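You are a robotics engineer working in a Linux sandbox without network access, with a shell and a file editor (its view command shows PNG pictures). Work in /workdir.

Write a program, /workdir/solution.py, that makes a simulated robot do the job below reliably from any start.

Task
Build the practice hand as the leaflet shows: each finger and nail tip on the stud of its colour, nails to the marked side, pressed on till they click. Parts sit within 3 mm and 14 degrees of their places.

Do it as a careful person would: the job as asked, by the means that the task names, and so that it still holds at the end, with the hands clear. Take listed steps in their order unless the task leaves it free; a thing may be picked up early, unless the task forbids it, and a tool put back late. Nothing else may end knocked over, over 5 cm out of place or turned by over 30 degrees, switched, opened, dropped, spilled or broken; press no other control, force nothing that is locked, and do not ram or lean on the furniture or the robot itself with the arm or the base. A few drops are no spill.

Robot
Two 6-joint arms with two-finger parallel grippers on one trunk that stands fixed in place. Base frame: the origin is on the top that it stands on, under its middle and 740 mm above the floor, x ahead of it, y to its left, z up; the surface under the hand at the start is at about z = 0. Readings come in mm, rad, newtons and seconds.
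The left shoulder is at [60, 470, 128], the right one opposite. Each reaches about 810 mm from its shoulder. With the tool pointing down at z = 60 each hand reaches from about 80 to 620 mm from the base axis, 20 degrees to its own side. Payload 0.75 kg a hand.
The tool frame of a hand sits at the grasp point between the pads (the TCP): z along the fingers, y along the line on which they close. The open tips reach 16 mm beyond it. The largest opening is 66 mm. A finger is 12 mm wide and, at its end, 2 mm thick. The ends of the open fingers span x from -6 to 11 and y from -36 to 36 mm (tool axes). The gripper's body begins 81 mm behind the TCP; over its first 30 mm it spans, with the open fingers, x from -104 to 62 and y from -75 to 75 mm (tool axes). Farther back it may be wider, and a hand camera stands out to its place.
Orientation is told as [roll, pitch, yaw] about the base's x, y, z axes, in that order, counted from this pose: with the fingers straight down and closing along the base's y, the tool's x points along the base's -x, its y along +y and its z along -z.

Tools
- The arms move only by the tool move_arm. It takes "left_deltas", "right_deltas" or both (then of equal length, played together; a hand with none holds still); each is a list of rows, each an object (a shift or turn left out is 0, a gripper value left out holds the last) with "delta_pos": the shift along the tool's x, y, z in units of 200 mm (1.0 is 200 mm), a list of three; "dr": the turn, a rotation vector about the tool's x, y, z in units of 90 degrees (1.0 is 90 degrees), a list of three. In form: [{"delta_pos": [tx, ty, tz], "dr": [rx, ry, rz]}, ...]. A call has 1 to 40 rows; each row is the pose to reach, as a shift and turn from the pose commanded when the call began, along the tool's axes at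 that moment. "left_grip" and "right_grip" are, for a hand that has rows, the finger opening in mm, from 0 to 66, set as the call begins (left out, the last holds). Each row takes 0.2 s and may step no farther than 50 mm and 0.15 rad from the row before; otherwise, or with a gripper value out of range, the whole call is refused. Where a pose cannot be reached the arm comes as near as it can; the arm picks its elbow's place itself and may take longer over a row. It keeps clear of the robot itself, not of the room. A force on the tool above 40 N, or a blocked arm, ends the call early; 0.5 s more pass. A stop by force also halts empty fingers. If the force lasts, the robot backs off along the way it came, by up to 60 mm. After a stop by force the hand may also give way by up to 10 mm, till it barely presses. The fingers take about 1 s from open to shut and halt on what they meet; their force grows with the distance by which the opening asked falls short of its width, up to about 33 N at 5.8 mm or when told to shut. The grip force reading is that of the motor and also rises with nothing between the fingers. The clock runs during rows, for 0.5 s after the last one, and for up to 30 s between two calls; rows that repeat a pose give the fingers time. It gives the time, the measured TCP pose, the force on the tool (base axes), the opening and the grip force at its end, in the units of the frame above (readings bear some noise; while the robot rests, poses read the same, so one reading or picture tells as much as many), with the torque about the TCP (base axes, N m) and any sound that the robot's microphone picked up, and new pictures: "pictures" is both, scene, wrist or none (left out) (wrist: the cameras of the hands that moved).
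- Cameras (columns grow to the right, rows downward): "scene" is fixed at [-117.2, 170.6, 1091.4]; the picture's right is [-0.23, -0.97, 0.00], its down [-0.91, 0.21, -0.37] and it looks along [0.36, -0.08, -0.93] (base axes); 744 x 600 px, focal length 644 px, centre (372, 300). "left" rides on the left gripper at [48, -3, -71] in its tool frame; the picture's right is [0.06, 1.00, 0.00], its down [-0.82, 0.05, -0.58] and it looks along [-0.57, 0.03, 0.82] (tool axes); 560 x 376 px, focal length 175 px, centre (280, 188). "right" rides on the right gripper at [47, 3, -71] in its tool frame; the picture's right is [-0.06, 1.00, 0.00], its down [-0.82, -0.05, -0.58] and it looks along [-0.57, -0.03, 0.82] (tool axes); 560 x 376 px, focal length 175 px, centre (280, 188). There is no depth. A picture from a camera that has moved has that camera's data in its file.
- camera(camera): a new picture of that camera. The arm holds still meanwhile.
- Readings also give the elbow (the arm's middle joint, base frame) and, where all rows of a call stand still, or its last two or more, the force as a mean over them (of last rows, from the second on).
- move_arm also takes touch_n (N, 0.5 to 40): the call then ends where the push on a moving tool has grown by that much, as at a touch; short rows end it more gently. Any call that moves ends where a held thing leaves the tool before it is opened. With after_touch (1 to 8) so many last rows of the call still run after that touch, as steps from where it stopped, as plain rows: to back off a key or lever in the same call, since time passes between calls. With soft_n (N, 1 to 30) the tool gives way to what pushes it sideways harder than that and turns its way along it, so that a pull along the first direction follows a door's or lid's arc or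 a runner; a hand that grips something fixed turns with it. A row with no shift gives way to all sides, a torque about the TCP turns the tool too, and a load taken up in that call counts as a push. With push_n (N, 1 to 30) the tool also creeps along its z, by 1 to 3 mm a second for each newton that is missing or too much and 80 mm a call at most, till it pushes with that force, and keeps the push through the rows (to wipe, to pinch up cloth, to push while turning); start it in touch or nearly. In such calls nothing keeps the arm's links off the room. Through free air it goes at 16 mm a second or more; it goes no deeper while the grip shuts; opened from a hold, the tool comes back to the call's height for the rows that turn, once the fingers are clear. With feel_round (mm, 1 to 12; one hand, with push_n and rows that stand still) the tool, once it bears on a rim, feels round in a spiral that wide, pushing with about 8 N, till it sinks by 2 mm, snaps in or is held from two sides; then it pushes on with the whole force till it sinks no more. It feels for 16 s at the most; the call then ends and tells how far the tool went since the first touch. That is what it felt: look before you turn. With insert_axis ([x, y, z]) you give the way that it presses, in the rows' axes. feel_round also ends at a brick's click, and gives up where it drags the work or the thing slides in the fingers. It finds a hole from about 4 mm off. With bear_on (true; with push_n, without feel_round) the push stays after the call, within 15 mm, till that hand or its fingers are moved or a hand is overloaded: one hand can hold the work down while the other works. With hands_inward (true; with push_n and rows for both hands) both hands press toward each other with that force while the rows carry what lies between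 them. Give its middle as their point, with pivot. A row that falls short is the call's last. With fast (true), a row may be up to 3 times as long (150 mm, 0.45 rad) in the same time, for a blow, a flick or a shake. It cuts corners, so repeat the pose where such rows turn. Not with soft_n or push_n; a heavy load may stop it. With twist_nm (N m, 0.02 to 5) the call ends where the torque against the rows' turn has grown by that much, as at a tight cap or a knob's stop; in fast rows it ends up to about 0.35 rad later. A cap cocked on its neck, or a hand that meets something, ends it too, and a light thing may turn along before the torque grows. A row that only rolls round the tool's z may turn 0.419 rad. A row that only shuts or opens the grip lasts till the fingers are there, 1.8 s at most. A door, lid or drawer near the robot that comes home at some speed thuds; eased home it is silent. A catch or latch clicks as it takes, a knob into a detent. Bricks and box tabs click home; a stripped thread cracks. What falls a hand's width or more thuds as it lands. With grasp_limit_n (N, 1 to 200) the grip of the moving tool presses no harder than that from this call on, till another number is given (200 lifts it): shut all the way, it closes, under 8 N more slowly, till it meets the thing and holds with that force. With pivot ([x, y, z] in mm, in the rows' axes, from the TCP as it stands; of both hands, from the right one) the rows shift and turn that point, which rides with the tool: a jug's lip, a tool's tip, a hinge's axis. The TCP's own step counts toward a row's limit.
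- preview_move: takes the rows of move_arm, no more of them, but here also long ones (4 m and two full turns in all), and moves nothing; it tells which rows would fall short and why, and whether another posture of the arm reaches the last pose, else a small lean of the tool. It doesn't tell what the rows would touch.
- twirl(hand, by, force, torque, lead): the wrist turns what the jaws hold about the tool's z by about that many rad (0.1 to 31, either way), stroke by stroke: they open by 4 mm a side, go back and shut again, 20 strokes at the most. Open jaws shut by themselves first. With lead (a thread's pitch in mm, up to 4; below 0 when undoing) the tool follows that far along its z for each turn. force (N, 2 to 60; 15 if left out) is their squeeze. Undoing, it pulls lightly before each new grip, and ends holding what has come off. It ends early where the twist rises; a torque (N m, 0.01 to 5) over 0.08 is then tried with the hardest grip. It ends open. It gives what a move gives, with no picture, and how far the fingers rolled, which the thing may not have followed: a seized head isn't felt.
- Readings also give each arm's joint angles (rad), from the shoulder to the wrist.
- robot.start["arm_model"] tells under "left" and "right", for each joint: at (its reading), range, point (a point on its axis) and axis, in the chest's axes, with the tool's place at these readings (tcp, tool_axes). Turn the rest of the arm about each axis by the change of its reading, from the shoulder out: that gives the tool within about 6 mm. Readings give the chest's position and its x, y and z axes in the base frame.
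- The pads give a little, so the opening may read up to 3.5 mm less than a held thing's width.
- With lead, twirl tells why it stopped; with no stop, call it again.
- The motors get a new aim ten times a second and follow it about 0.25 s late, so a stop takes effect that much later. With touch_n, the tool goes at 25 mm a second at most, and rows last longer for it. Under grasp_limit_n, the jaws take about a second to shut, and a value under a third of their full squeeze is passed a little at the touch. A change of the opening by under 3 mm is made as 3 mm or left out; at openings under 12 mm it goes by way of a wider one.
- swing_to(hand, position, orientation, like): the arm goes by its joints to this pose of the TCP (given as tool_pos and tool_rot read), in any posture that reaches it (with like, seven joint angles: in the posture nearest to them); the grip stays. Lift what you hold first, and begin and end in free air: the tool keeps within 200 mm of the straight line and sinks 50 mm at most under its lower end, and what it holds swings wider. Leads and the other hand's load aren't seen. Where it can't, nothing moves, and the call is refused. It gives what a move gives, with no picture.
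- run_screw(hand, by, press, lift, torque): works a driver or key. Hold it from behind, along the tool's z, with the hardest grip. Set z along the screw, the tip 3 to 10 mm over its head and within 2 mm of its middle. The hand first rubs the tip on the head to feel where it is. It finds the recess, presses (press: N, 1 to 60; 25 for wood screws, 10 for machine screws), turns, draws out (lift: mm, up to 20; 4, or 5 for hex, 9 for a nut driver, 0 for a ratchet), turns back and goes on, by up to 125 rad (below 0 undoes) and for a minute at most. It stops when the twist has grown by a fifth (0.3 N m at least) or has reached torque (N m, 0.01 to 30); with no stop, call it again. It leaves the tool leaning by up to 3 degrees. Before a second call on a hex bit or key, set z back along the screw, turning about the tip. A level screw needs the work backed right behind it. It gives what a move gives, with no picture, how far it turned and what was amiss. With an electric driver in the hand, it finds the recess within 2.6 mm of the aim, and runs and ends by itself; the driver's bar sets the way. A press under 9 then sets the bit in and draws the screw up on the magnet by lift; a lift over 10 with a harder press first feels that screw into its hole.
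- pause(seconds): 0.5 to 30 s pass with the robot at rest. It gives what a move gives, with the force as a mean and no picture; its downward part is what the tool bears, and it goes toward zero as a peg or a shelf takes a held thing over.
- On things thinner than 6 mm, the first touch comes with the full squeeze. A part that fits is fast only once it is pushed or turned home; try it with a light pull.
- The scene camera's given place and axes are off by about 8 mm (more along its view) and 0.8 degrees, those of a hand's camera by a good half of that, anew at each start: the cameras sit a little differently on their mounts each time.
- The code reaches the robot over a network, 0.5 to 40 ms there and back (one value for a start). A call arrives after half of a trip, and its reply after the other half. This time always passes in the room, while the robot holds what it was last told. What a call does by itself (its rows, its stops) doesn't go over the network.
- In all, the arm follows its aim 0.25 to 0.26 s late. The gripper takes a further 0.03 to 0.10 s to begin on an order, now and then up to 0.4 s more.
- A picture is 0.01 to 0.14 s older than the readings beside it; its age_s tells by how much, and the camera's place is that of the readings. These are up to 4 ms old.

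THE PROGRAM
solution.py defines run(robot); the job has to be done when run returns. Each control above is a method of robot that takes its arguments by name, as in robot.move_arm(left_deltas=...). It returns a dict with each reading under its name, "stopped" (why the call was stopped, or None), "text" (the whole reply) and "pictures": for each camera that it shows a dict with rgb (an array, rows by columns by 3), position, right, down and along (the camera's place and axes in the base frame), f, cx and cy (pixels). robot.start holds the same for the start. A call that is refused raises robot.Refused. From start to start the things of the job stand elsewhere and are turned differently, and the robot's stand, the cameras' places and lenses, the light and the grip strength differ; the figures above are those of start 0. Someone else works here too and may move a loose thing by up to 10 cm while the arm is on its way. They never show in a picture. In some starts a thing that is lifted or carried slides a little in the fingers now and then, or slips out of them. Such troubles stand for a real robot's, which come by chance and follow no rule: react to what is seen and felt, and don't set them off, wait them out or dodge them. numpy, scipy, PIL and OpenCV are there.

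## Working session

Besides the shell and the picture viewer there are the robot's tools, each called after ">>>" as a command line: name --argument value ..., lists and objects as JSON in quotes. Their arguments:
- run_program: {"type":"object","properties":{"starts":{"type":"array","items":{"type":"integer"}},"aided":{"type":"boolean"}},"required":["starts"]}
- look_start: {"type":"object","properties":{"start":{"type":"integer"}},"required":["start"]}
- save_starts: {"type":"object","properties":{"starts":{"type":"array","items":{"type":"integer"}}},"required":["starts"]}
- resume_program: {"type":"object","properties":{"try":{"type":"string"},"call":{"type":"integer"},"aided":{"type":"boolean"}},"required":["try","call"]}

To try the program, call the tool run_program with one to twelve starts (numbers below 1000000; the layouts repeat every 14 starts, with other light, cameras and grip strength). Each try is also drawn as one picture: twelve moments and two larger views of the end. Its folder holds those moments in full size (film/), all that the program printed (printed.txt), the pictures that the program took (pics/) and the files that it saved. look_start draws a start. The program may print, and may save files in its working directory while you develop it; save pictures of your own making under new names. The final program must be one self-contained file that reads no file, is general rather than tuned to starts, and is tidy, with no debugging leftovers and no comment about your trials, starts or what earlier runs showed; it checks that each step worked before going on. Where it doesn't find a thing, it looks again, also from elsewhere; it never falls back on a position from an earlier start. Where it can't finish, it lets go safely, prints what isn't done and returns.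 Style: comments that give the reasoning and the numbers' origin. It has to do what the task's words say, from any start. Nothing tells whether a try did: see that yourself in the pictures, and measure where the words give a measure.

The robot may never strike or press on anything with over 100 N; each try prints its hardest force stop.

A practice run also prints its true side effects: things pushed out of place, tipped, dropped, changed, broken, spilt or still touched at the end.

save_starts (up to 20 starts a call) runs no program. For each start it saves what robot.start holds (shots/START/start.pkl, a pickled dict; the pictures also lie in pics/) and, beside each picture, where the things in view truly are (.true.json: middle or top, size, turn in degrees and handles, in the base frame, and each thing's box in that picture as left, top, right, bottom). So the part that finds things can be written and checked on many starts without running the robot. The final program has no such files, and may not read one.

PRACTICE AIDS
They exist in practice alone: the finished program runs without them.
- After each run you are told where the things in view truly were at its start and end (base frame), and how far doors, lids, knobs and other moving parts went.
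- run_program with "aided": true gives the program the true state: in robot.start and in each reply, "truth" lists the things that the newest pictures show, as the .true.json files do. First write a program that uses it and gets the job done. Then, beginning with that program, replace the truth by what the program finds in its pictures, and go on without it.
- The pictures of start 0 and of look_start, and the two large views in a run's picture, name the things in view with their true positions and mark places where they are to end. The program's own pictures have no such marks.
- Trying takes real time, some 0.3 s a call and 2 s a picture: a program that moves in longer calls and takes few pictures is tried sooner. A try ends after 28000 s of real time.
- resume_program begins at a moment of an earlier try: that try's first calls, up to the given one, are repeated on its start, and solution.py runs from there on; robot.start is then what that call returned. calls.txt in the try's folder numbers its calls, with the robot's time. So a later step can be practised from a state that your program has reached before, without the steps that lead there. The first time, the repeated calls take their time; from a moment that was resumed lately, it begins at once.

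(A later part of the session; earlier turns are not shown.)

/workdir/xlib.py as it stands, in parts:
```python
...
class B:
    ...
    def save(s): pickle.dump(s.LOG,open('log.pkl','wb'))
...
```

>>> run_program --starts '[120,121,122,123,124,125]'

```text
start 120: the program ran to its end; ended at 1884 s after 999 calls; force stops 0; side effects: none; picture: runs/043_start120/film.png
truly, at the start (base frame, mm): practice hand stand middle [148.0, 6.0, 57.0], turned -100.0 degrees; practice thumb middle [20.0, 213.0, 35.0], turned -90.0 degrees; nail tip middle [105.0, -257.0, 36.0], turned -120.0 degrees; yellow banded finger middle [105.0, 213.0, 42.0], turned -55.0 degrees; nail tip middle [199.0, -183.0, 7.0], turned 12.0 degrees; green banded finger middle [126.0, 349.0, 9.0], turned -99.0 degrees; nail tip middle [111.0, -311.0, 9.0], turned 93.0 degrees; blue banded finger middle [55.0, 352.0, 8.0], turned 94.0 degrees; nail tip middle [137.0, -78.0, 7.0], turned 94.0 degrees; purple banded finger middle [210.0, 196.0, 7.0], turned -14.0 degrees; nail tip middle [118.0, -113.0, 6.0], turned 78.0 degrees; practice hand parts board middle [65.0, -217.0, 10.0], turned -90.0 degrees; towel middle [320.0, 779.0, 20.0], its own corners [[242.0, 677.0, 22.0], [296.0, 792.0, 2.0], [240.0, 905.0, 8.0], [435.0, 748.0, 3.0]], 36% lying open
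truly, at the end (base frame, mm): practice hand stand middle [149.0, 6.0, 57.0], turned -99.0 degrees; practice thumb middle [157.0, 63.0, 90.0], turned -101.0 degrees; nail tip middle [157.0, 63.0, 121.0], turned -95.0 degrees; yellow banded finger middle [153.0, 33.0, 131.0], turned -104.0 degrees; nail tip middle [152.0, 33.0, 167.0], turned -102.0 degrees; green banded finger middle [149.0, 10.0, 136.0], turned -98.0 degrees; nail tip middle [149.0, 10.0, 177.0], turned -98.0 degrees; blue banded finger middle [146.0, -13.0, 133.0], turned -102.0 degrees; nail tip middle [146.0, -13.0, 171.0], turned -97.0 degrees; purple banded finger middle [142.0, -36.0, 126.0], turned -99.0 degrees; nail tip middle [142.0, -36.0, 156.0], turned -99.0 degrees; practice hand leaflet middle [381.0, 72.0, 133.0], turned -102.0 degrees; practice hand parts board middle [64.0, -226.0, 10.0], turned -95.0 degrees; practice hand parts board middle [64.0, 236.0, 10.0], turned -89.0 degrees
The purple nail tip: it is not where it was.
The purple nail tip: the stand is not where it was.
All ten parts have clicked home.

start 121: the program ran to its end; ended at 1364 s after 753 calls; force stops 0; side effects: none; picture: runs/043_start121/film.png
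truly, at the start (base frame, mm): practice hand stand middle [141.0, 28.0, 57.0], turned -7.0 degrees; practice thumb middle [94.0, 205.0, 35.0], turned -80.0 degrees; nail tip middle [64.0, -118.0, 8.0], turned -116.0 degrees; yellow banded finger middle [178.0, 219.0, 42.0], turned -45.0 degrees; nail tip middle [172.0, -311.0, 7.0], turned 78.0 degrees; green banded finger middle [204.0, 305.0, 47.0], turned -100.0 degrees; nail tip middle [243.0, -112.0, 9.0], turned 72.0 degrees; blue banded finger middle [46.0, 278.0, 44.0], turned -10.0 degrees; nail tip middle [246.0, -200.0, 7.0], turned 23.0 degrees; purple banded finger middle [108.0, 342.0, 8.0], turned -82.0 degrees; nail tip middle [72.0, -330.0, 7.0], turned 57.0 degrees; practice hand parts board middle [132.0, 252.0, 10.0], turned -80.0 degrees; towel middle [370.0, 779.0, 20.0], its own corners [[292.0, 677.0, 22.0], [346.0, 792.0, 2.0], [290.0, 905.0, 8.0], [485.0, 748.0, 3.0]], 36% lying open
truly, at the end (base frame, mm): practice hand stand middle [141.0, 29.0, 57.0], turned -8.0 degrees; practice thumb middle [84.0, 36.0, 90.0], turned -9.0 degrees; nail tip middle [84.0, 36.0, 121.0], turned -8.0 degrees; yellow banded finger middle [114.0, 32.0, 131.0], turned -12.0 degrees; nail tip middle [114.0, 32.0, 167.0], turned -6.0 degrees; green banded finger middle [137.0, 29.0, 136.0], turned -9.0 degrees; nail tip middle [136.0, 29.0, 177.0], turned -9.0 degrees; blue banded finger middle [159.0, 26.0, 133.0], turned -5.0 degrees; nail tip middle [159.0, 26.0, 171.0], turned -10.0 degrees; purple banded finger middle [182.0, 23.0, 126.0], turned -9.0 degrees; nail tip middle [182.0, 23.0, 156.0], turned -10.0 degrees; practice hand parts board middle [132.0, 235.0, 10.0], turned -79.0 degrees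; practice hand parts board middle [100.0, -212.0, 10.0], turned -90.0 degrees; practice hand leaflet middle [419.0, 19.0, 133.0], turned -86.0 degrees
All ten parts have clicked home.

start 122: the program ran to its end; ended at 1547 s after 823 calls; force stops 0; side effects: none; picture: runs/043_start122/film.png
truly, at the start (base frame, mm): practice hand stand middle [174.0, 16.0, 57.0], turned 139.0 degrees; practice thumb middle [235.0, 157.0, 10.0], turned -145.0 degrees; nail tip middle [226.0, -260.0, 36.0], turned -124.0 degrees; yellow banded finger middle [203.0, 328.0, 28.0], turned 45.0 degrees; green banded finger middle [311.0, 300.0, 9.0], turned -1.0 degrees; nail tip middle [125.0, -326.0, 9.0], turned -101.0 degrees; blue banded finger middle [33.0, 151.0, 8.0], turned -135.0 degrees; nail tip middle [63.0, -157.0, 7.0], turned 15.0 degrees; purple banded finger middle [68.0, 341.0, 7.0], turned -28.0 degrees; nail tip middle [142.0, -255.0, 33.0], turned -74.0 degrees; towel middle [420.0, 779.0, 20.0], its own corners [[342.0, 677.0, 22.0], [396.0, 792.0, 2.0], [340.0, 905.0, 8.0], [535.0, 748.0, 3.0]], 36% lying open; practice hand parts board middle [165.0, 253.0, 10.0], turned -78.0 degrees; practice hand parts board middle [189.0, -218.0, 10.0], turned -94.0 degrees
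truly, at the end (base frame, mm): practice hand stand middle [173.0, 16.0, 57.0], turned 139.0 degrees; practice thumb middle [217.0, -22.0, 90.0], turned 137.0 degrees; nail tip middle [217.0, -22.0, 121.0], turned 139.0 degrees; yellow banded finger middle [194.0, -2.0, 131.0], turned 136.0 degrees; nail tip middle [194.0, -1.0, 167.0], turned 141.0 degrees; green banded finger middle [177.0, 13.0, 136.0], turned 138.0 degrees; nail tip middle [177.0, 14.0, 177.0], turned 140.0 degrees; blue banded finger middle [159.0, 28.0, 133.0], turned 141.0 degrees; nail tip middle [159.0, 29.0, 171.0], turned 139.0 degrees; purple banded finger middle [142.0, 43.0, 126.0], turned 135.0 degrees; nail tip middle [142.0, 44.0, 156.0], turned 135.0 degrees; practice hand parts board middle [206.0, -214.0, 10.0], turned -93.0 degrees; practice hand parts board middle [169.0, 236.0, 10.0], turned -79.0 degrees; practice hand leaflet middle [448.0, 31.0, 133.0], turned -88.0 degrees
The green finger: it is not where it was.
All ten parts have clicked home.

start 123: the program ran to its end; ended at 1397 s after 769 calls; force stops 0; side effects: none; picture: runs/043_start123/film.png
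truly, at the start (base frame, mm): practice hand stand middle [164.0, 28.0, 57.0], turned 75.0 degrees; practice thumb middle [169.0, 365.0, 10.0], turned 92.0 degrees; nail tip middle [205.0, -257.0, 36.0], turned -120.0 degrees; yellow banded finger middle [245.0, 156.0, 8.0], turned 96.0 degrees; nail tip middle [235.0, -337.0, 7.0], turned 59.0 degrees; green banded finger middle [317.0, 222.0, 9.0], turned 22.0 degrees; nail tip middle [165.0, -177.0, 35.0], turned -30.0 degrees; blue banded finger middle [301.0, 179.0, 8.0], turned 8.0 degrees; nail tip middle [208.0, -115.0, 7.0], turned 89.0 degrees; purple banded finger middle [125.0, 354.0, 16.0], turned -161.0 degrees; nail tip middle [23.0, -262.0, 6.0], turned 159.0 degrees; towel middle [420.0, 779.0, 20.0], its own corners [[342.0, 677.0, 22.0], [396.0, 792.0, 2.0], [340.0, 905.0, 8.0], [535.0, 748.0, 3.0]], 36% lying open; practice hand parts board middle [165.0, 253.0, 10.0], turned -90.0 degrees; practice hand parts board middle [165.0, -217.0, 10.0], turned -90.0 degrees
truly, at the end (base frame, mm): practice hand stand middle [164.0, 28.0, 57.0], turned 75.0 degrees; practice thumb middle [148.0, -28.0, 90.0], turned 77.0 degrees; nail tip middle [149.0, -27.0, 121.0], turned 76.0 degrees; yellow banded finger middle [157.0, 2.0, 131.0], turned 74.0 degrees; nail tip middle [157.0, 2.0, 167.0], turned 76.0 degrees; green banded finger middle [163.0, 24.0, 136.0], turned 74.0 degrees; nail tip middle [163.0, 24.0, 177.0], turned 75.0 degrees; blue banded finger middle [169.0, 46.0, 133.0], turned 72.0 degrees; nail tip middle [169.0, 46.0, 171.0], turned 74.0 degrees; purple banded finger middle [175.0, 68.0, 126.0], turned 76.0 degrees; nail tip middle [175.0, 68.0, 156.0], turned 76.0 degrees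; practice hand parts board middle [167.0, -233.0, 10.0], turned -91.0 degrees; practice hand parts board middle [160.0, 224.0, 10.0], turned -89.0 degrees; practice hand leaflet middle [454.0, 24.0, 133.0], turned -84.0 degrees
All ten parts have clicked home.

start 124: the program ran to its end; ended at 1100 s after 619 calls; force stops 0; side effects: none; picture: runs/043_start124/film.png
truly, at the start (base frame, mm): practice hand stand middle [209.0, 11.0, 57.0], turned -178.0 degrees; practice thumb middle [120.0, 213.0, 35.0], turned -90.0 degrees; nail tip middle [206.0, -245.0, 36.0], turned -99.0 degrees; yellow banded finger middle [219.0, 347.0, 8.0], turned -88.0 degrees; nail tip middle [65.0, -215.0, 34.0], turned -69.0 degrees; green banded finger middle [245.0, 293.0, 47.0], turned -110.0 degrees; blue banded finger middle [147.0, 150.0, 8.0], turned -92.0 degrees; nail tip middle [214.0, -156.0, 34.0], turned -144.0 degrees; purple banded finger middle [205.0, 213.0, 37.0], turned 86.0 degrees; nail tip middle [60.0, -154.0, 6.0], turned 117.0 degrees; towel middle [420.0, 779.0, 20.0], its own corners [[343.0, 677.0, 22.0], [397.0, 792.0, 2.0], [340.0, 905.0, 8.0], [535.0, 748.0, 3.0]], 36% lying open; practice hand parts board middle [165.0, 253.0, 10.0], turned -90.0 degrees; practice hand leaflet middle [490.0, 115.0, 133.0], turned -82.0 degrees; practice hand parts board middle [154.0, -223.0, 10.0], turned -69.0 degrees
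truly, at the end (base frame, mm): practice hand stand middle [209.0, 11.0, 57.0], turned -178.0 degrees; practice thumb middle [267.0, 13.0, 90.0], turned -177.0 degrees; nail tip middle [267.0, 14.0, 121.0], turned -178.0 degrees; yellow banded finger middle [236.0, 12.0, 131.0], turned 178.0 degrees; nail tip middle [237.0, 12.0, 168.0], turned -178.0 degrees; green banded finger middle [213.0, 11.0, 136.0], turned -178.0 degrees; nail tip middle [213.0, 11.0, 177.0], turned -177.0 degrees; blue banded finger middle [190.0, 10.0, 133.0], turned -177.0 degrees; nail tip middle [190.0, 10.0, 171.0], turned -176.0 degrees; purple banded finger middle [167.0, 10.0, 126.0], turned -179.0 degrees; nail tip middle [168.0, 10.0, 156.0], turned -176.0 degrees; practice hand parts board middle [165.0, 253.0, 10.0], turned -90.0 degrees; practice hand parts board middle [156.0, -234.0, 10.0], turned -63.0 degrees; practice hand leaflet middle [490.0, 115.0, 133.0], turned -82.0 degrees
The yellow finger: the left arm stopped in row 3 (left hand): the force on the tool changed by as much as was asked; the commanded pose now lies on the row's line, as far along as the tool got.
All ten parts have clicked home.

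start 125: the program ran to its end; ended at 1274 s after 735 calls; force stops 0; side effects: none; picture: runs/043_start125/film.png
truly, at the start (base frame, mm): practice hand stand middle [253.0, -2.0, 57.0], turned -134.0 degrees; practice thumb middle [294.0, 332.0, 10.0], turned -135.0 degrees; nail tip middle [231.0, -91.0, 9.0], turned -76.0 degrees; yellow banded finger middle [199.0, 202.0, 42.0], turned -57.0 degrees; nail tip middle [35.0, -208.0, 7.0], turned 177.0 degrees; green banded finger middle [242.0, 281.0, 47.0], turned -112.0 degrees; nail tip middle [251.0, -384.0, 7.0], turned -77.0 degrees; blue banded finger middle [82.0, 286.0, 44.0], turned -22.0 degrees; nail tip middle [305.0, -204.0, 19.0], turned 62.0 degrees; purple banded finger middle [232.0, 335.0, 8.0], turned -91.0 degrees; nail tip middle [105.0, -312.0, 6.0], turned 125.0 degrees; practice hand parts board middle [167.0, -219.0, 10.0], turned -93.0 degrees; practice hand parts board middle [161.0, 243.0, 10.0], turned -92.0 degrees
truly, at the end (base frame, mm): practice hand stand middle [253.0, -2.0, 57.0], turned -134.0 degrees; practice thumb middle [293.0, 40.0, 90.0], turned -135.0 degrees; nail tip middle [292.0, 40.0, 121.0], turned -131.0 degrees; yellow banded finger middle [272.0, 18.0, 131.0], turned -136.0 degrees; nail tip middle [271.0, 18.0, 167.0], turned -134.0 degrees; green banded finger middle [256.0, 1.0, 136.0], turned -134.0 degrees; nail tip middle [255.0, 1.0, 177.0], turned -133.0 degrees; blue banded finger middle [240.0, -15.0, 133.0], turned -137.0 degrees; nail tip middle [239.0, -15.0, 171.0], turned -132.0 degrees; purple banded finger middle [224.0, -32.0, 126.0], turned -135.0 degrees; nail tip middle [224.0, -32.0, 156.0],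 turned -135.0 degrees; practice hand parts board middle [181.0, -211.0, 10.0], turned -92.0 degrees; practice hand parts board middle [160.0, 226.0, 10.0], turned -92.0 degrees; practice hand leaflet middle [474.0, 17.0, 133.0], turned -94.0 degrees
All ten parts have clicked home.
```

>>> run_program --starts '[126,127,128,129,130,131]'

```text
start 126: the program ran to its end; ended at 1211 s after 666 calls; force stops 0; side effects: none; picture: runs/044_start126/film.png
truly, at the start (base frame, mm): practice hand stand middle [256.0, 11.0, 57.0], turned 96.0 degrees; practice thumb middle [120.0, 213.0, 35.0], turned -90.0 degrees; nail tip middle [332.0, -281.0, 8.0], turned -178.0 degrees; yellow banded finger middle [205.0, 213.0, 42.0], turned -55.0 degrees; nail tip middle [189.0, -315.0, 7.0], turned -89.0 degrees; green banded finger middle [165.0, 293.0, 47.0], turned 127.0 degrees; nail tip middle [169.0, -174.0, 35.0], turned -32.0 degrees; blue banded finger middle [177.0, 349.0, 8.0], turned 95.0 degrees; nail tip middle [0.0, -118.0, 8.0], turned -64.0 degrees; purple banded finger middle [273.0, 136.0, 7.0], turned 68.0 degrees; nail tip middle [32.0, -254.0, 6.0], turned -166.0 degrees; practice hand parts board middle [168.0, -213.0, 10.0], turned -92.0 degrees; towel middle [420.0, 779.0, 20.0], its own corners [[342.0, 677.0, 22.0], [396.0, 792.0, 2.0], [340.0, 905.0, 8.0], [535.0, 748.0, 3.0]], 36% lying open; practice hand parts board middle [165.0, 253.0, 10.0], turned -90.0 degrees; practice hand leaflet middle [471.0, -75.0, 133.0], turned -95.0 degrees
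truly, at the end (base frame, mm): practice hand stand middle [255.0, 11.0, 57.0], turned 96.0 degrees; practice thumb middle [261.0, -46.0, 90.0], turned 96.0 degrees; nail tip middle [262.0, -46.0, 121.0], turned 94.0 degrees; yellow banded finger middle [258.0, -16.0, 131.0], turned 91.0 degrees; nail tip middle [258.0, -16.0, 167.0], turned 95.0 degrees; green banded finger middle [256.0, 7.0, 136.0], turned 97.0 degrees; nail tip middle [256.0, 7.0, 177.0], turned 95.0 degrees; blue banded finger middle [253.0, 30.0, 133.0], turned 95.0 degrees; nail tip middle [253.0, 30.0, 171.0], turned 96.0 degrees; purple banded finger middle [251.0, 53.0, 126.0], turned 91.0 degrees; nail tip middle [251.0, 53.0, 156.0], turned 93.0 degrees; practice hand parts board middle [165.0, 236.0, 10.0], turned -90.0 degrees; practice hand parts board middle [180.0, -207.0, 10.0], turned -89.0 degrees; practice hand leaflet middle [471.0, -75.0, 133.0], turned -95.0 degrees
All ten parts have clicked home.

start 127: the program ran to its end; ended at 1210 s after 687 calls; force stops 0; side effects: none; picture: runs/044_start127/film.png
truly, at the start (base frame, mm): practice hand stand middle [175.0, 3.0, 57.0], turned 150.0 degrees; practice thumb middle [354.0, 197.0, 10.0], turned 6.0 degrees; nail tip middle [312.0, -266.0, 9.0], turned 166.0 degrees; yellow banded finger middle [209.0, 154.0, 8.0], turned -98.0 degrees; nail tip middle [163.0, -110.0, 9.0], turned -89.0 degrees; green banded finger middle [15.0, 262.0, 9.0], turned 160.0 degrees; nail tip middle [307.0, -315.0, 9.0], turned 32.0 degrees; blue banded finger middle [156.0, 128.0, 8.0], turned 59.0 degrees; nail tip middle [187.0, -218.0, 34.0], turned 52.0 degrees; purple banded finger middle [37.0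, 224.0, 8.0], turned 180.0 degrees; nail tip middle [122.0, -285.0, 33.0], turned -84.0 degrees; practice hand parts board middle [176.0, -258.0, 10.0], turned -104.0 degrees; practice hand leaflet middle [456.0, 131.0, 133.0], turned -100.0 degrees; towel middle [420.0, 779.0, 20.0], its own corners [[342.0, 677.0, 22.0], [396.0, 792.0, 2.0], [340.0, 905.0, 8.0], [535.0, 748.0, 3.0]], 36% lying open; practice hand parts board middle [165.0, 253.0, 10.0], turned -90.0 degrees
truly, at the end (base frame, mm): practice hand stand middle [174.0, 3.0, 57.0], turned 151.0 degrees; practice thumb middle [224.0, -25.0, 90.0], turned 149.0 degrees; nail tip middle [225.0, -25.0, 121.0], turned 150.0 degrees; yellow banded finger middle [198.0, -11.0, 131.0], turned 150.0 degrees; nail tip middle [198.0, -10.0, 167.0], turned 150.0 degrees; green banded finger middle [178.0, 1.0, 136.0], turned 147.0 degrees; nail tip middle [178.0, 1.0, 177.0], turned 151.0 degrees; blue banded finger middle [157.0, 12.0, 133.0], turned 150.0 degrees; nail tip middle [158.0, 12.0, 171.0], turned 150.0 degrees; purple banded finger middle [137.0, 23.0, 126.0], turned 152.0 degrees; nail tip middle [138.0, 23.0, 156.0], turned 151.0 degrees; practice hand parts board middle [182.0, 245.0, 10.0], turned -90.0 degrees; practice hand parts board middle [158.0, -261.0, 10.0], turned -104.0 degrees; practice hand leaflet middle [456.0, 131.0, 133.0], turned -100.0 degrees
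All ten parts have clicked home.

start 128: the program ran to its end; ended at 1853 s after 986 calls; force stops 0; side effects: none; picture: runs/044_start128/film.png
truly, at the start (base frame, mm): practice hand stand middle [147.0, -27.0, 57.0], turned -82.0 degrees; practice thumb middle [63.0, 184.0, 35.0], turned -96.0 degrees; nail tip middle [5.0, -204.0, 8.0], turned 11.0 degrees; yellow banded finger middle [51.0, 112.0, 8.0], turned -87.0 degrees; nail tip middle [54.0, -220.0, 34.0], turned -93.0 degrees; green banded finger middle [195.0, 251.0, 47.0], turned -116.0 degrees; nail tip middle [119.0, -170.0, 8.0], turned 101.0 degrees; blue banded finger middle [-14.0, 283.0, 8.0], turned -18.0 degrees; nail tip middle [227.0, -170.0, 7.0], turned 95.0 degrees; purple banded finger middle [262.0, 301.0, 7.0], turned 33.0 degrees; nail tip middle [-20.0, -296.0, 6.0], turned 157.0 degrees; practice hand parts board middle [132.0, -264.0, 10.0], turned -93.0 degrees; towel middle [370.0, 729.0, 20.0], its own corners [[292.0, 627.0, 22.0], [346.0, 742.0, 2.0], [290.0, 855.0, 8.0], [485.0, 698.0, 3.0]], 36% lying open; practice hand leaflet middle [419.0, -72.0, 133.0], turned -93.0 degrees
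truly, at the end (base frame, mm): practice hand stand middle [151.0, -33.0, 57.0], turned -88.0 degrees; nail tip middle [149.0, 24.0, 121.0], turned -87.0 degrees; yellow banded finger middle [150.0, -6.0, 131.0], turned -90.0 degrees; nail tip middle [150.0, -6.0, 167.0], turned -92.0 degrees; green banded finger middle [151.0, -29.0, 136.0], turned -92.0 degrees; nail tip middle [151.0, -29.0, 177.0], turned -91.0 degrees; blue banded finger middle [152.0, -52.0, 133.0], turned -87.0 degrees; nail tip middle [151.0, -52.0, 171.0], turned -90.0 degrees; purple banded finger middle [152.0, -75.0, 126.0], turned -86.0 degrees; nail tip middle [152.0, -76.0, 156.0], turned -93.0 degrees; practice hand parts board middle [132.0, -278.0, 10.0], turned -97.0 degrees; practice hand parts board middle [128.0, 209.0, 10.0], turned -95.0 degrees; practice hand leaflet middle [419.0, -72.0, 133.0], turned -93.0 degrees
The blue finger: it is not where it was.
The blue finger: it is not where it was.
The green nail tip: the right arm stopped in row 2 (right hand): the held thing left the tool; the commanded pose is now the measured one.
All ten parts have clicked home.

start 129: the program ran to its end; ended at 1491 s after 797 calls; force stops 0; side effects: none; picture: runs/044_start129/film.png
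truly, at the start (base frame, mm): practice hand stand middle [257.0, 44.0, 57.0], turned -116.0 degrees; practice thumb middle [295.0, 300.0, 10.0], turned -169.0 degrees; nail tip middle [273.0, -346.0, 10.0], turned 136.0 degrees; yellow banded finger middle [208.0, 205.0, 42.0], turned -53.0 degrees; green banded finger middle [245.0, 286.0, 47.0], turned -108.0 degrees; nail tip middle [154.0, -127.0, 7.0], turned -77.0 degrees; blue banded finger middle [28.0, 197.0, 8.0], turned -173.0 degrees; nail tip middle [228.0, -177.0, 34.0], turned -156.0 degrees; purple banded finger middle [125.0, 203.0, 37.0], turned -111.0 degrees; nail tip middle [203.0, -127.0, 6.0], turned -98.0 degrees; towel middle [420.0, 779.0, 20.0], its own corners [[343.0, 677.0, 22.0], [397.0, 792.0, 2.0], [340.0, 905.0, 8.0], [535.0, 748.0, 3.0]], 36% lying open; practice hand parts board middle [167.0, 244.0, 10.0], turned -88.0 degrees; practice hand parts board middle [155.0, -229.0, 10.0], turned -81.0 degrees; practice hand leaflet middle [486.0, 78.0, 133.0], turned -81.0 degrees
truly, at the end (base frame, mm): practice hand stand middle [256.0, 44.0, 57.0], turned -115.0 degrees; practice thumb middle [280.0, 97.0, 90.0], turned -115.0 degrees; nail tip middle [280.0, 96.0, 121.0], turned -112.0 degrees; yellow banded finger middle [268.0, 69.0, 131.0], turned -116.0 degrees; nail tip middle [267.0, 69.0, 167.0], turned -113.0 degrees; green banded finger middle [258.0, 48.0, 136.0], turned -117.0 degrees; nail tip middle [258.0, 48.0, 177.0], turned -114.0 degrees; blue banded finger middle [249.0, 27.0, 133.0], turned -114.0 degrees; nail tip middle [248.0, 27.0, 171.0], turned -116.0 degrees; purple banded finger middle [239.0, 6.0, 126.0], turned -118.0 degrees; nail tip middle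 [239.0, 5.0, 156.0], turned -116.0 degrees; practice hand parts board middle [159.0, -245.0, 10.0], turned -82.0 degrees; practice hand parts board middle [153.0, 243.0, 10.0], turned -84.0 degrees; practice hand leaflet middle [486.0, 78.0, 133.0], turned -81.0 degrees
The yellow nail tip: it is not where it was.
The yellow nail tip: it is not to be seen.
All ten parts have clicked home.

start 130: the program ran to its end; ended at 1693 s after 963 calls; force stops 0; side effects: none; picture: runs/044_start130/film.png
truly, at the start (base frame, mm): practice hand stand middle [167.0, 33.0, 57.0], turned -71.0 degrees; practice thumb middle [79.0, 137.0, 10.0], turned -123.0 degrees; nail tip middle [205.0, -257.0, 36.0], turned -120.0 degrees; yellow banded finger middle [136.0, 351.0, 8.0], turned 84.0 degrees; nail tip middle [132.0, -96.0, 7.0], turned -62.0 degrees; nail tip middle [220.0, -122.0, 7.0], turned 121.0 degrees; blue banded finger middle [25.0, 288.0, 16.0], turned 99.0 degrees; nail tip middle [198.0, -319.0, 7.0], turned -51.0 degrees; purple banded finger middle [114.0, 214.0, 37.0], turned -54.0 degrees; nail tip middle [122.0, -320.0, 6.0], turned -99.0 degrees; practice hand parts board middle [165.0, -217.0, 10.0], turned -90.0 degrees; practice hand leaflet middle [489.0, -89.0, 133.0], turned -106.0 degrees; towel middle [420.0, 779.0, 20.0], its own corners [[343.0, 677.0, 22.0], [397.0, 792.0, 2.0], [340.0, 905.0, 8.0], [535.0, 748.0, 3.0]], 36% lying open; practice hand parts board middle [162.0, 247.0, 10.0], turned -99.0 degrees
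truly, at the end (base frame, mm): practice hand stand middle [165.0, 32.0, 57.0], turned -72.0 degrees; practice thumb middle [147.0, 87.0, 90.0], turned -73.0 degrees; nail tip middle [147.0, 87.0, 121.0], turned -77.0 degrees; yellow banded finger middle [157.0, 58.0, 131.0], turned -72.0 degrees; nail tip middle [156.0, 58.0, 167.0], turned -72.0 degrees; green banded finger middle [164.0, 36.0, 136.0], turned -73.0 degrees; nail tip middle [164.0, 36.0, 177.0], turned -72.0 degrees; blue banded finger middle [171.0, 14.0, 133.0], turned -71.0 degrees; nail tip middle [171.0, 14.0, 171.0], turned -72.0 degrees; purple banded finger middle [178.0, -8.0, 126.0], turned -76.0 degrees; nail tip middle [178.0, -8.0, 156.0], turned -73.0 degrees; practice hand parts board middle [161.0, 233.0, 10.0], turned -99.0 degrees; practice hand parts board middle [166.0, -203.0, 10.0], turned -91.0 degrees; practice hand leaflet middle [489.0, -89.0, 133.0], turned -106.0 degrees
The green nail tip: the right arm stopped in row 1 (right hand): the held thing left the tool; the commanded pose is now the measured one.
The purple nail tip: the right arm stopped in row 1 (right hand): the held thing left the tool; the commanded pose is now the measured one.
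The purple nail tip: it is not where it was.
All ten parts have clicked home.

start 131: the program ran to its end; ended at 1761 s after 985 calls; force stops 0; side effects: none; picture: runs/044_start131/film.png
truly, at the start (base frame, mm): practice hand stand middle [188.0, -30.0, 57.0], turned 102.0 degrees; practice thumb middle [30.0, 123.0, 10.0], turned -180.0 degrees; nail tip middle [31.0, -207.0, 8.0], turned 27.0 degrees; yellow banded finger middle [214.0, 99.0, 8.0], turned -96.0 degrees; nail tip middle [35.0, -274.0, 8.0], turned 172.0 degrees; green banded finger middle [155.0, 300.0, 9.0], turned 87.0 degrees; blue banded finger middle [106.0, 92.0, 8.0], turned -105.0 degrees; nail tip middle [245.0, -227.0, 34.0], turned -165.0 degrees; purple banded finger middle [37.0, 292.0, 8.0], turned -180.0 degrees; nail tip middle [287.0, -175.0, 6.0], turned -161.0 degrees; practice hand parts board middle [165.0, -267.0, 10.0], turned -90.0 degrees; towel middle [420.0, 729.0, 20.0], its own corners [[343.0, 627.0, 22.0], [397.0, 742.0, 2.0], [340.0, 855.0, 8.0], [535.0, 698.0, 3.0]], 36% lying open; tray middle [170.0, 717.0, 11.0], turned -90.0 degrees; practice hand parts board middle [165.0, 203.0, 10.0], turned -90.0 degrees
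truly, at the end (base frame, mm): practice hand stand middle [189.0, -28.0, 57.0], turned 103.0 degrees; practice thumb middle [202.0, -84.0, 90.0], turned 103.0 degrees; nail tip middle [202.0, -83.0, 121.0], turned 102.0 degrees; yellow banded finger middle [195.0, -54.0, 131.0], turned 105.0 degrees; nail tip middle [195.0, -54.0, 167.0], turned 102.0 degrees; green banded finger middle [190.0, -32.0, 136.0], turned 102.0 degrees; nail tip middle [190.0, -32.0, 177.0], turned 103.0 degrees; blue banded finger middle [184.0, -9.0, 133.0], turned 102.0 degrees; nail tip middle [185.0, -9.0, 171.0], turned 103.0 degrees; purple banded finger middle [179.0, 13.0, 126.0], turned 101.0 degrees; nail tip middle [179.0, 13.0, 156.0], turned 102.0 degrees; practice hand parts board middle [183.0, -262.0, 10.0], turned -93.0 degrees; practice hand parts board middle [174.0, 203.0, 10.0], turned -91.0 degrees
The red finger: it is not where it was.
The red nail tip: the right arm stopped in row 2 (right hand): the held thing left the tool; the commanded pose is now the measured one.
All ten parts have clicked home.
```

```bash
cd /workdir && md5sum solution.py final_v3.py && wc -l solution.py && ls runs | tail -14 && ls runs/044_start128
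```

```text
0a9d59b34abcaa51d03a0621603df06b  solution.py
0a9d59b34abcaa51d03a0621603df06b  final_v3.py
2205 solution.py
041_start93
042_start93
043_start120
043_start121
043_start122
043_start123
043_start124
043_start125
044_start126
044_start127
044_start128
044_start129
044_start130
044_start131
calls.txt
film
film.png
pics
printed.txt
solution.py
```

View /workdir/runs/044_start128/film.png

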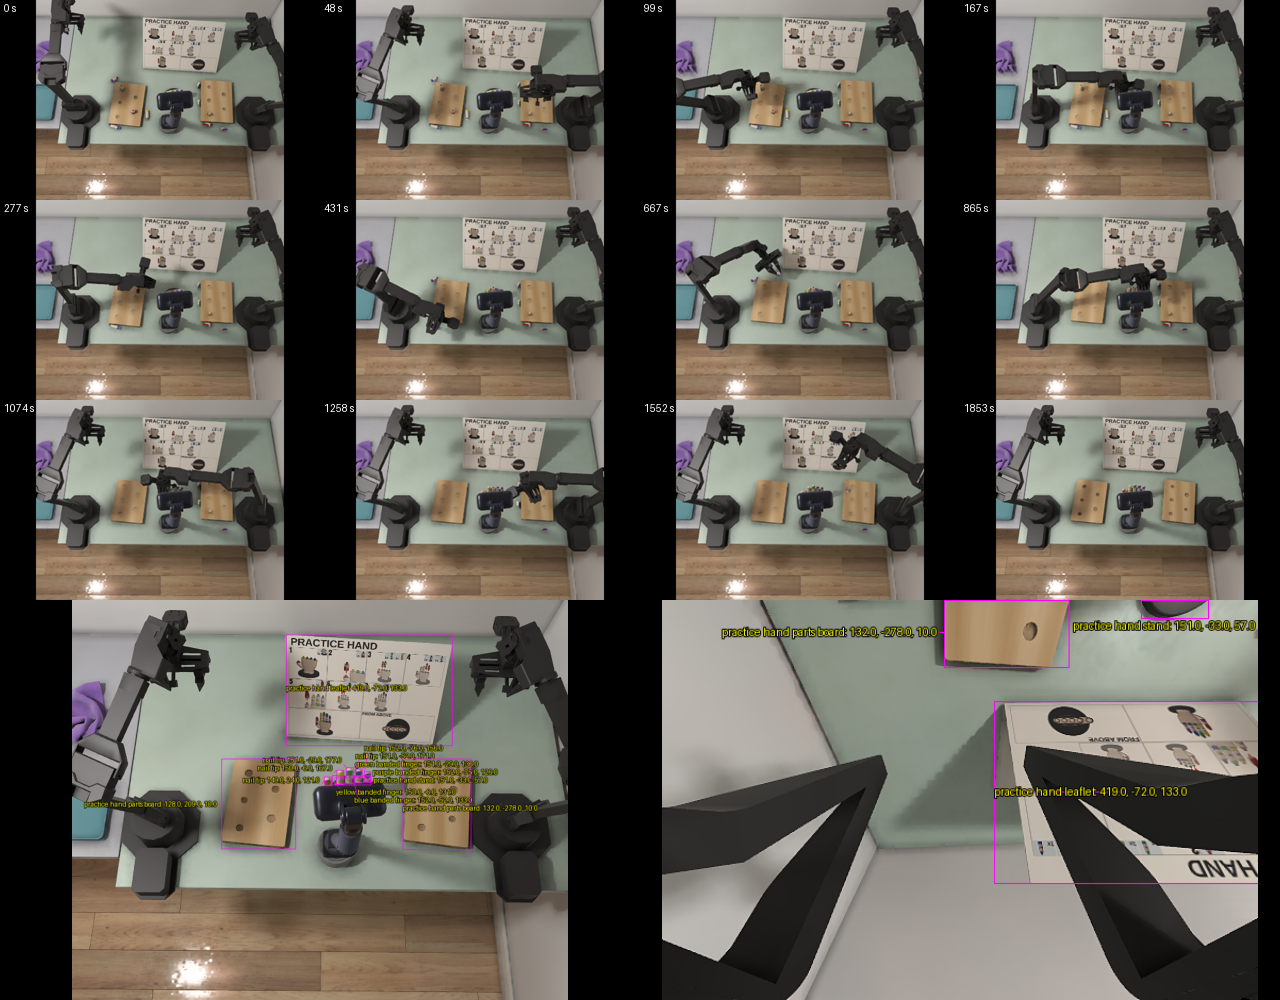

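```bash
cd /workdir && cat runs/044_start128/printed.txt | tail -30; ls runs/044_start128/pics | grep png | tail -12
```

```text
The blue finger: it is not where it was.
The blue finger: it is not where it was.
The green nail tip: the right arm stopped in row 2 (right hand): the held thing left the tool; the commanded pose is now the measured one.
All ten parts have clicked home.
896_right.png
898_right.png
902_right.png
919_right.png
922_right.png
926_right.png
933_right.png
941_right.png
944_right.png
948_right.png
957_right.png
959_right.png
```

```bash
cd /workdir && python3 -c "
from PIL import Image, ImageDraw
import glob
fs=sorted(glob.glob('runs/044_start128/pics/*_right.png'),key=lambda f:int(f.split('/')[-1].split('_')[0]))[-6:]
W=Image.new('RGB',(560*3,376*2))
for i,f in enumerate(fs):
    im=Image.open(f).convert('RGB'); ImageDraw.Draw(im).text((4,4),f.split('/')[-1],fill=(255,255,0)); W.paste(im,((i%3)*560,(i//3)*376))
W.save('/tmp/last128.png')
"
```

```text
(no output)
```

View /tmp/last128.png

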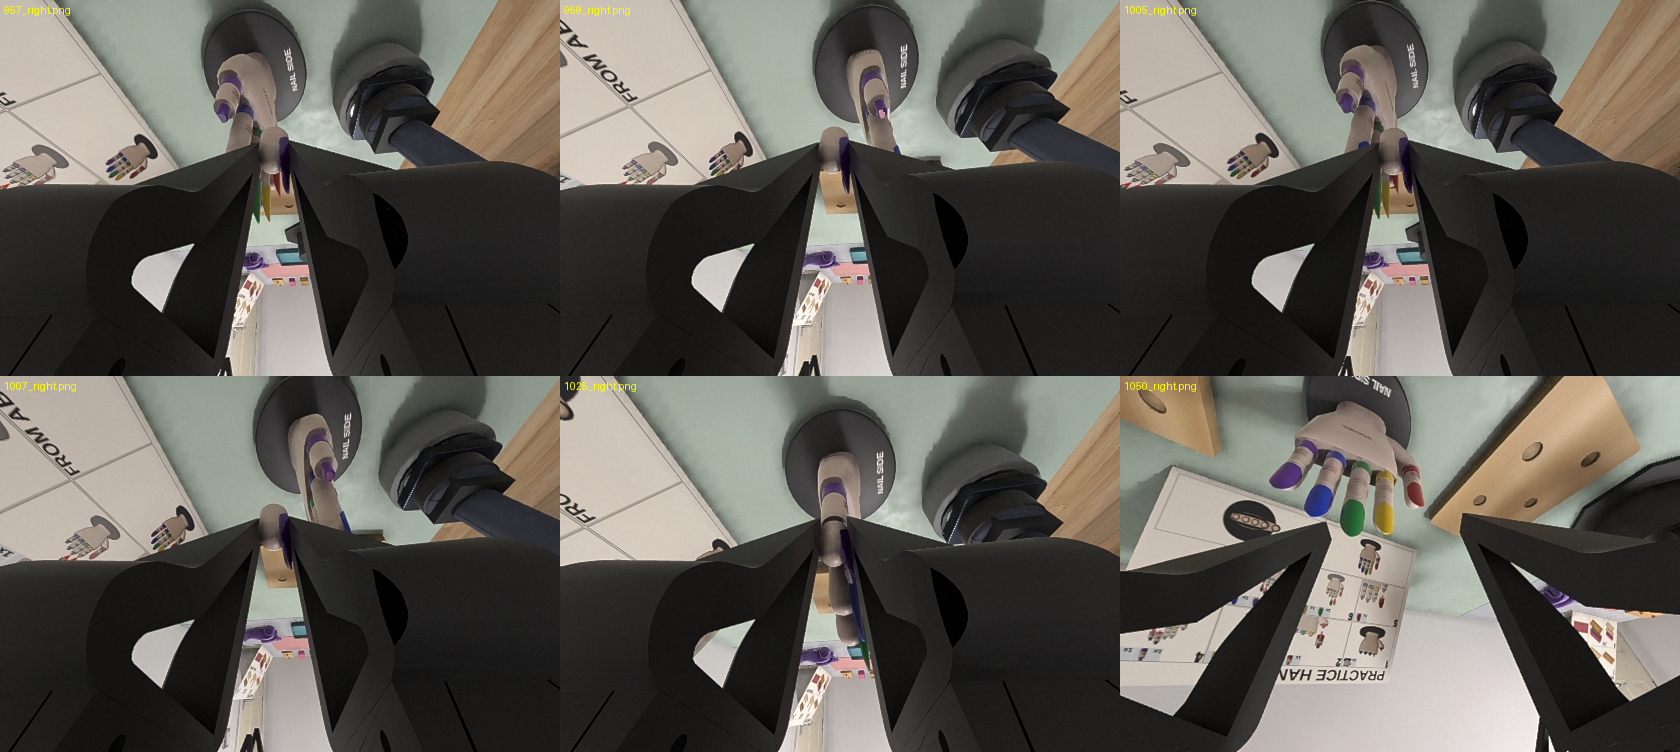

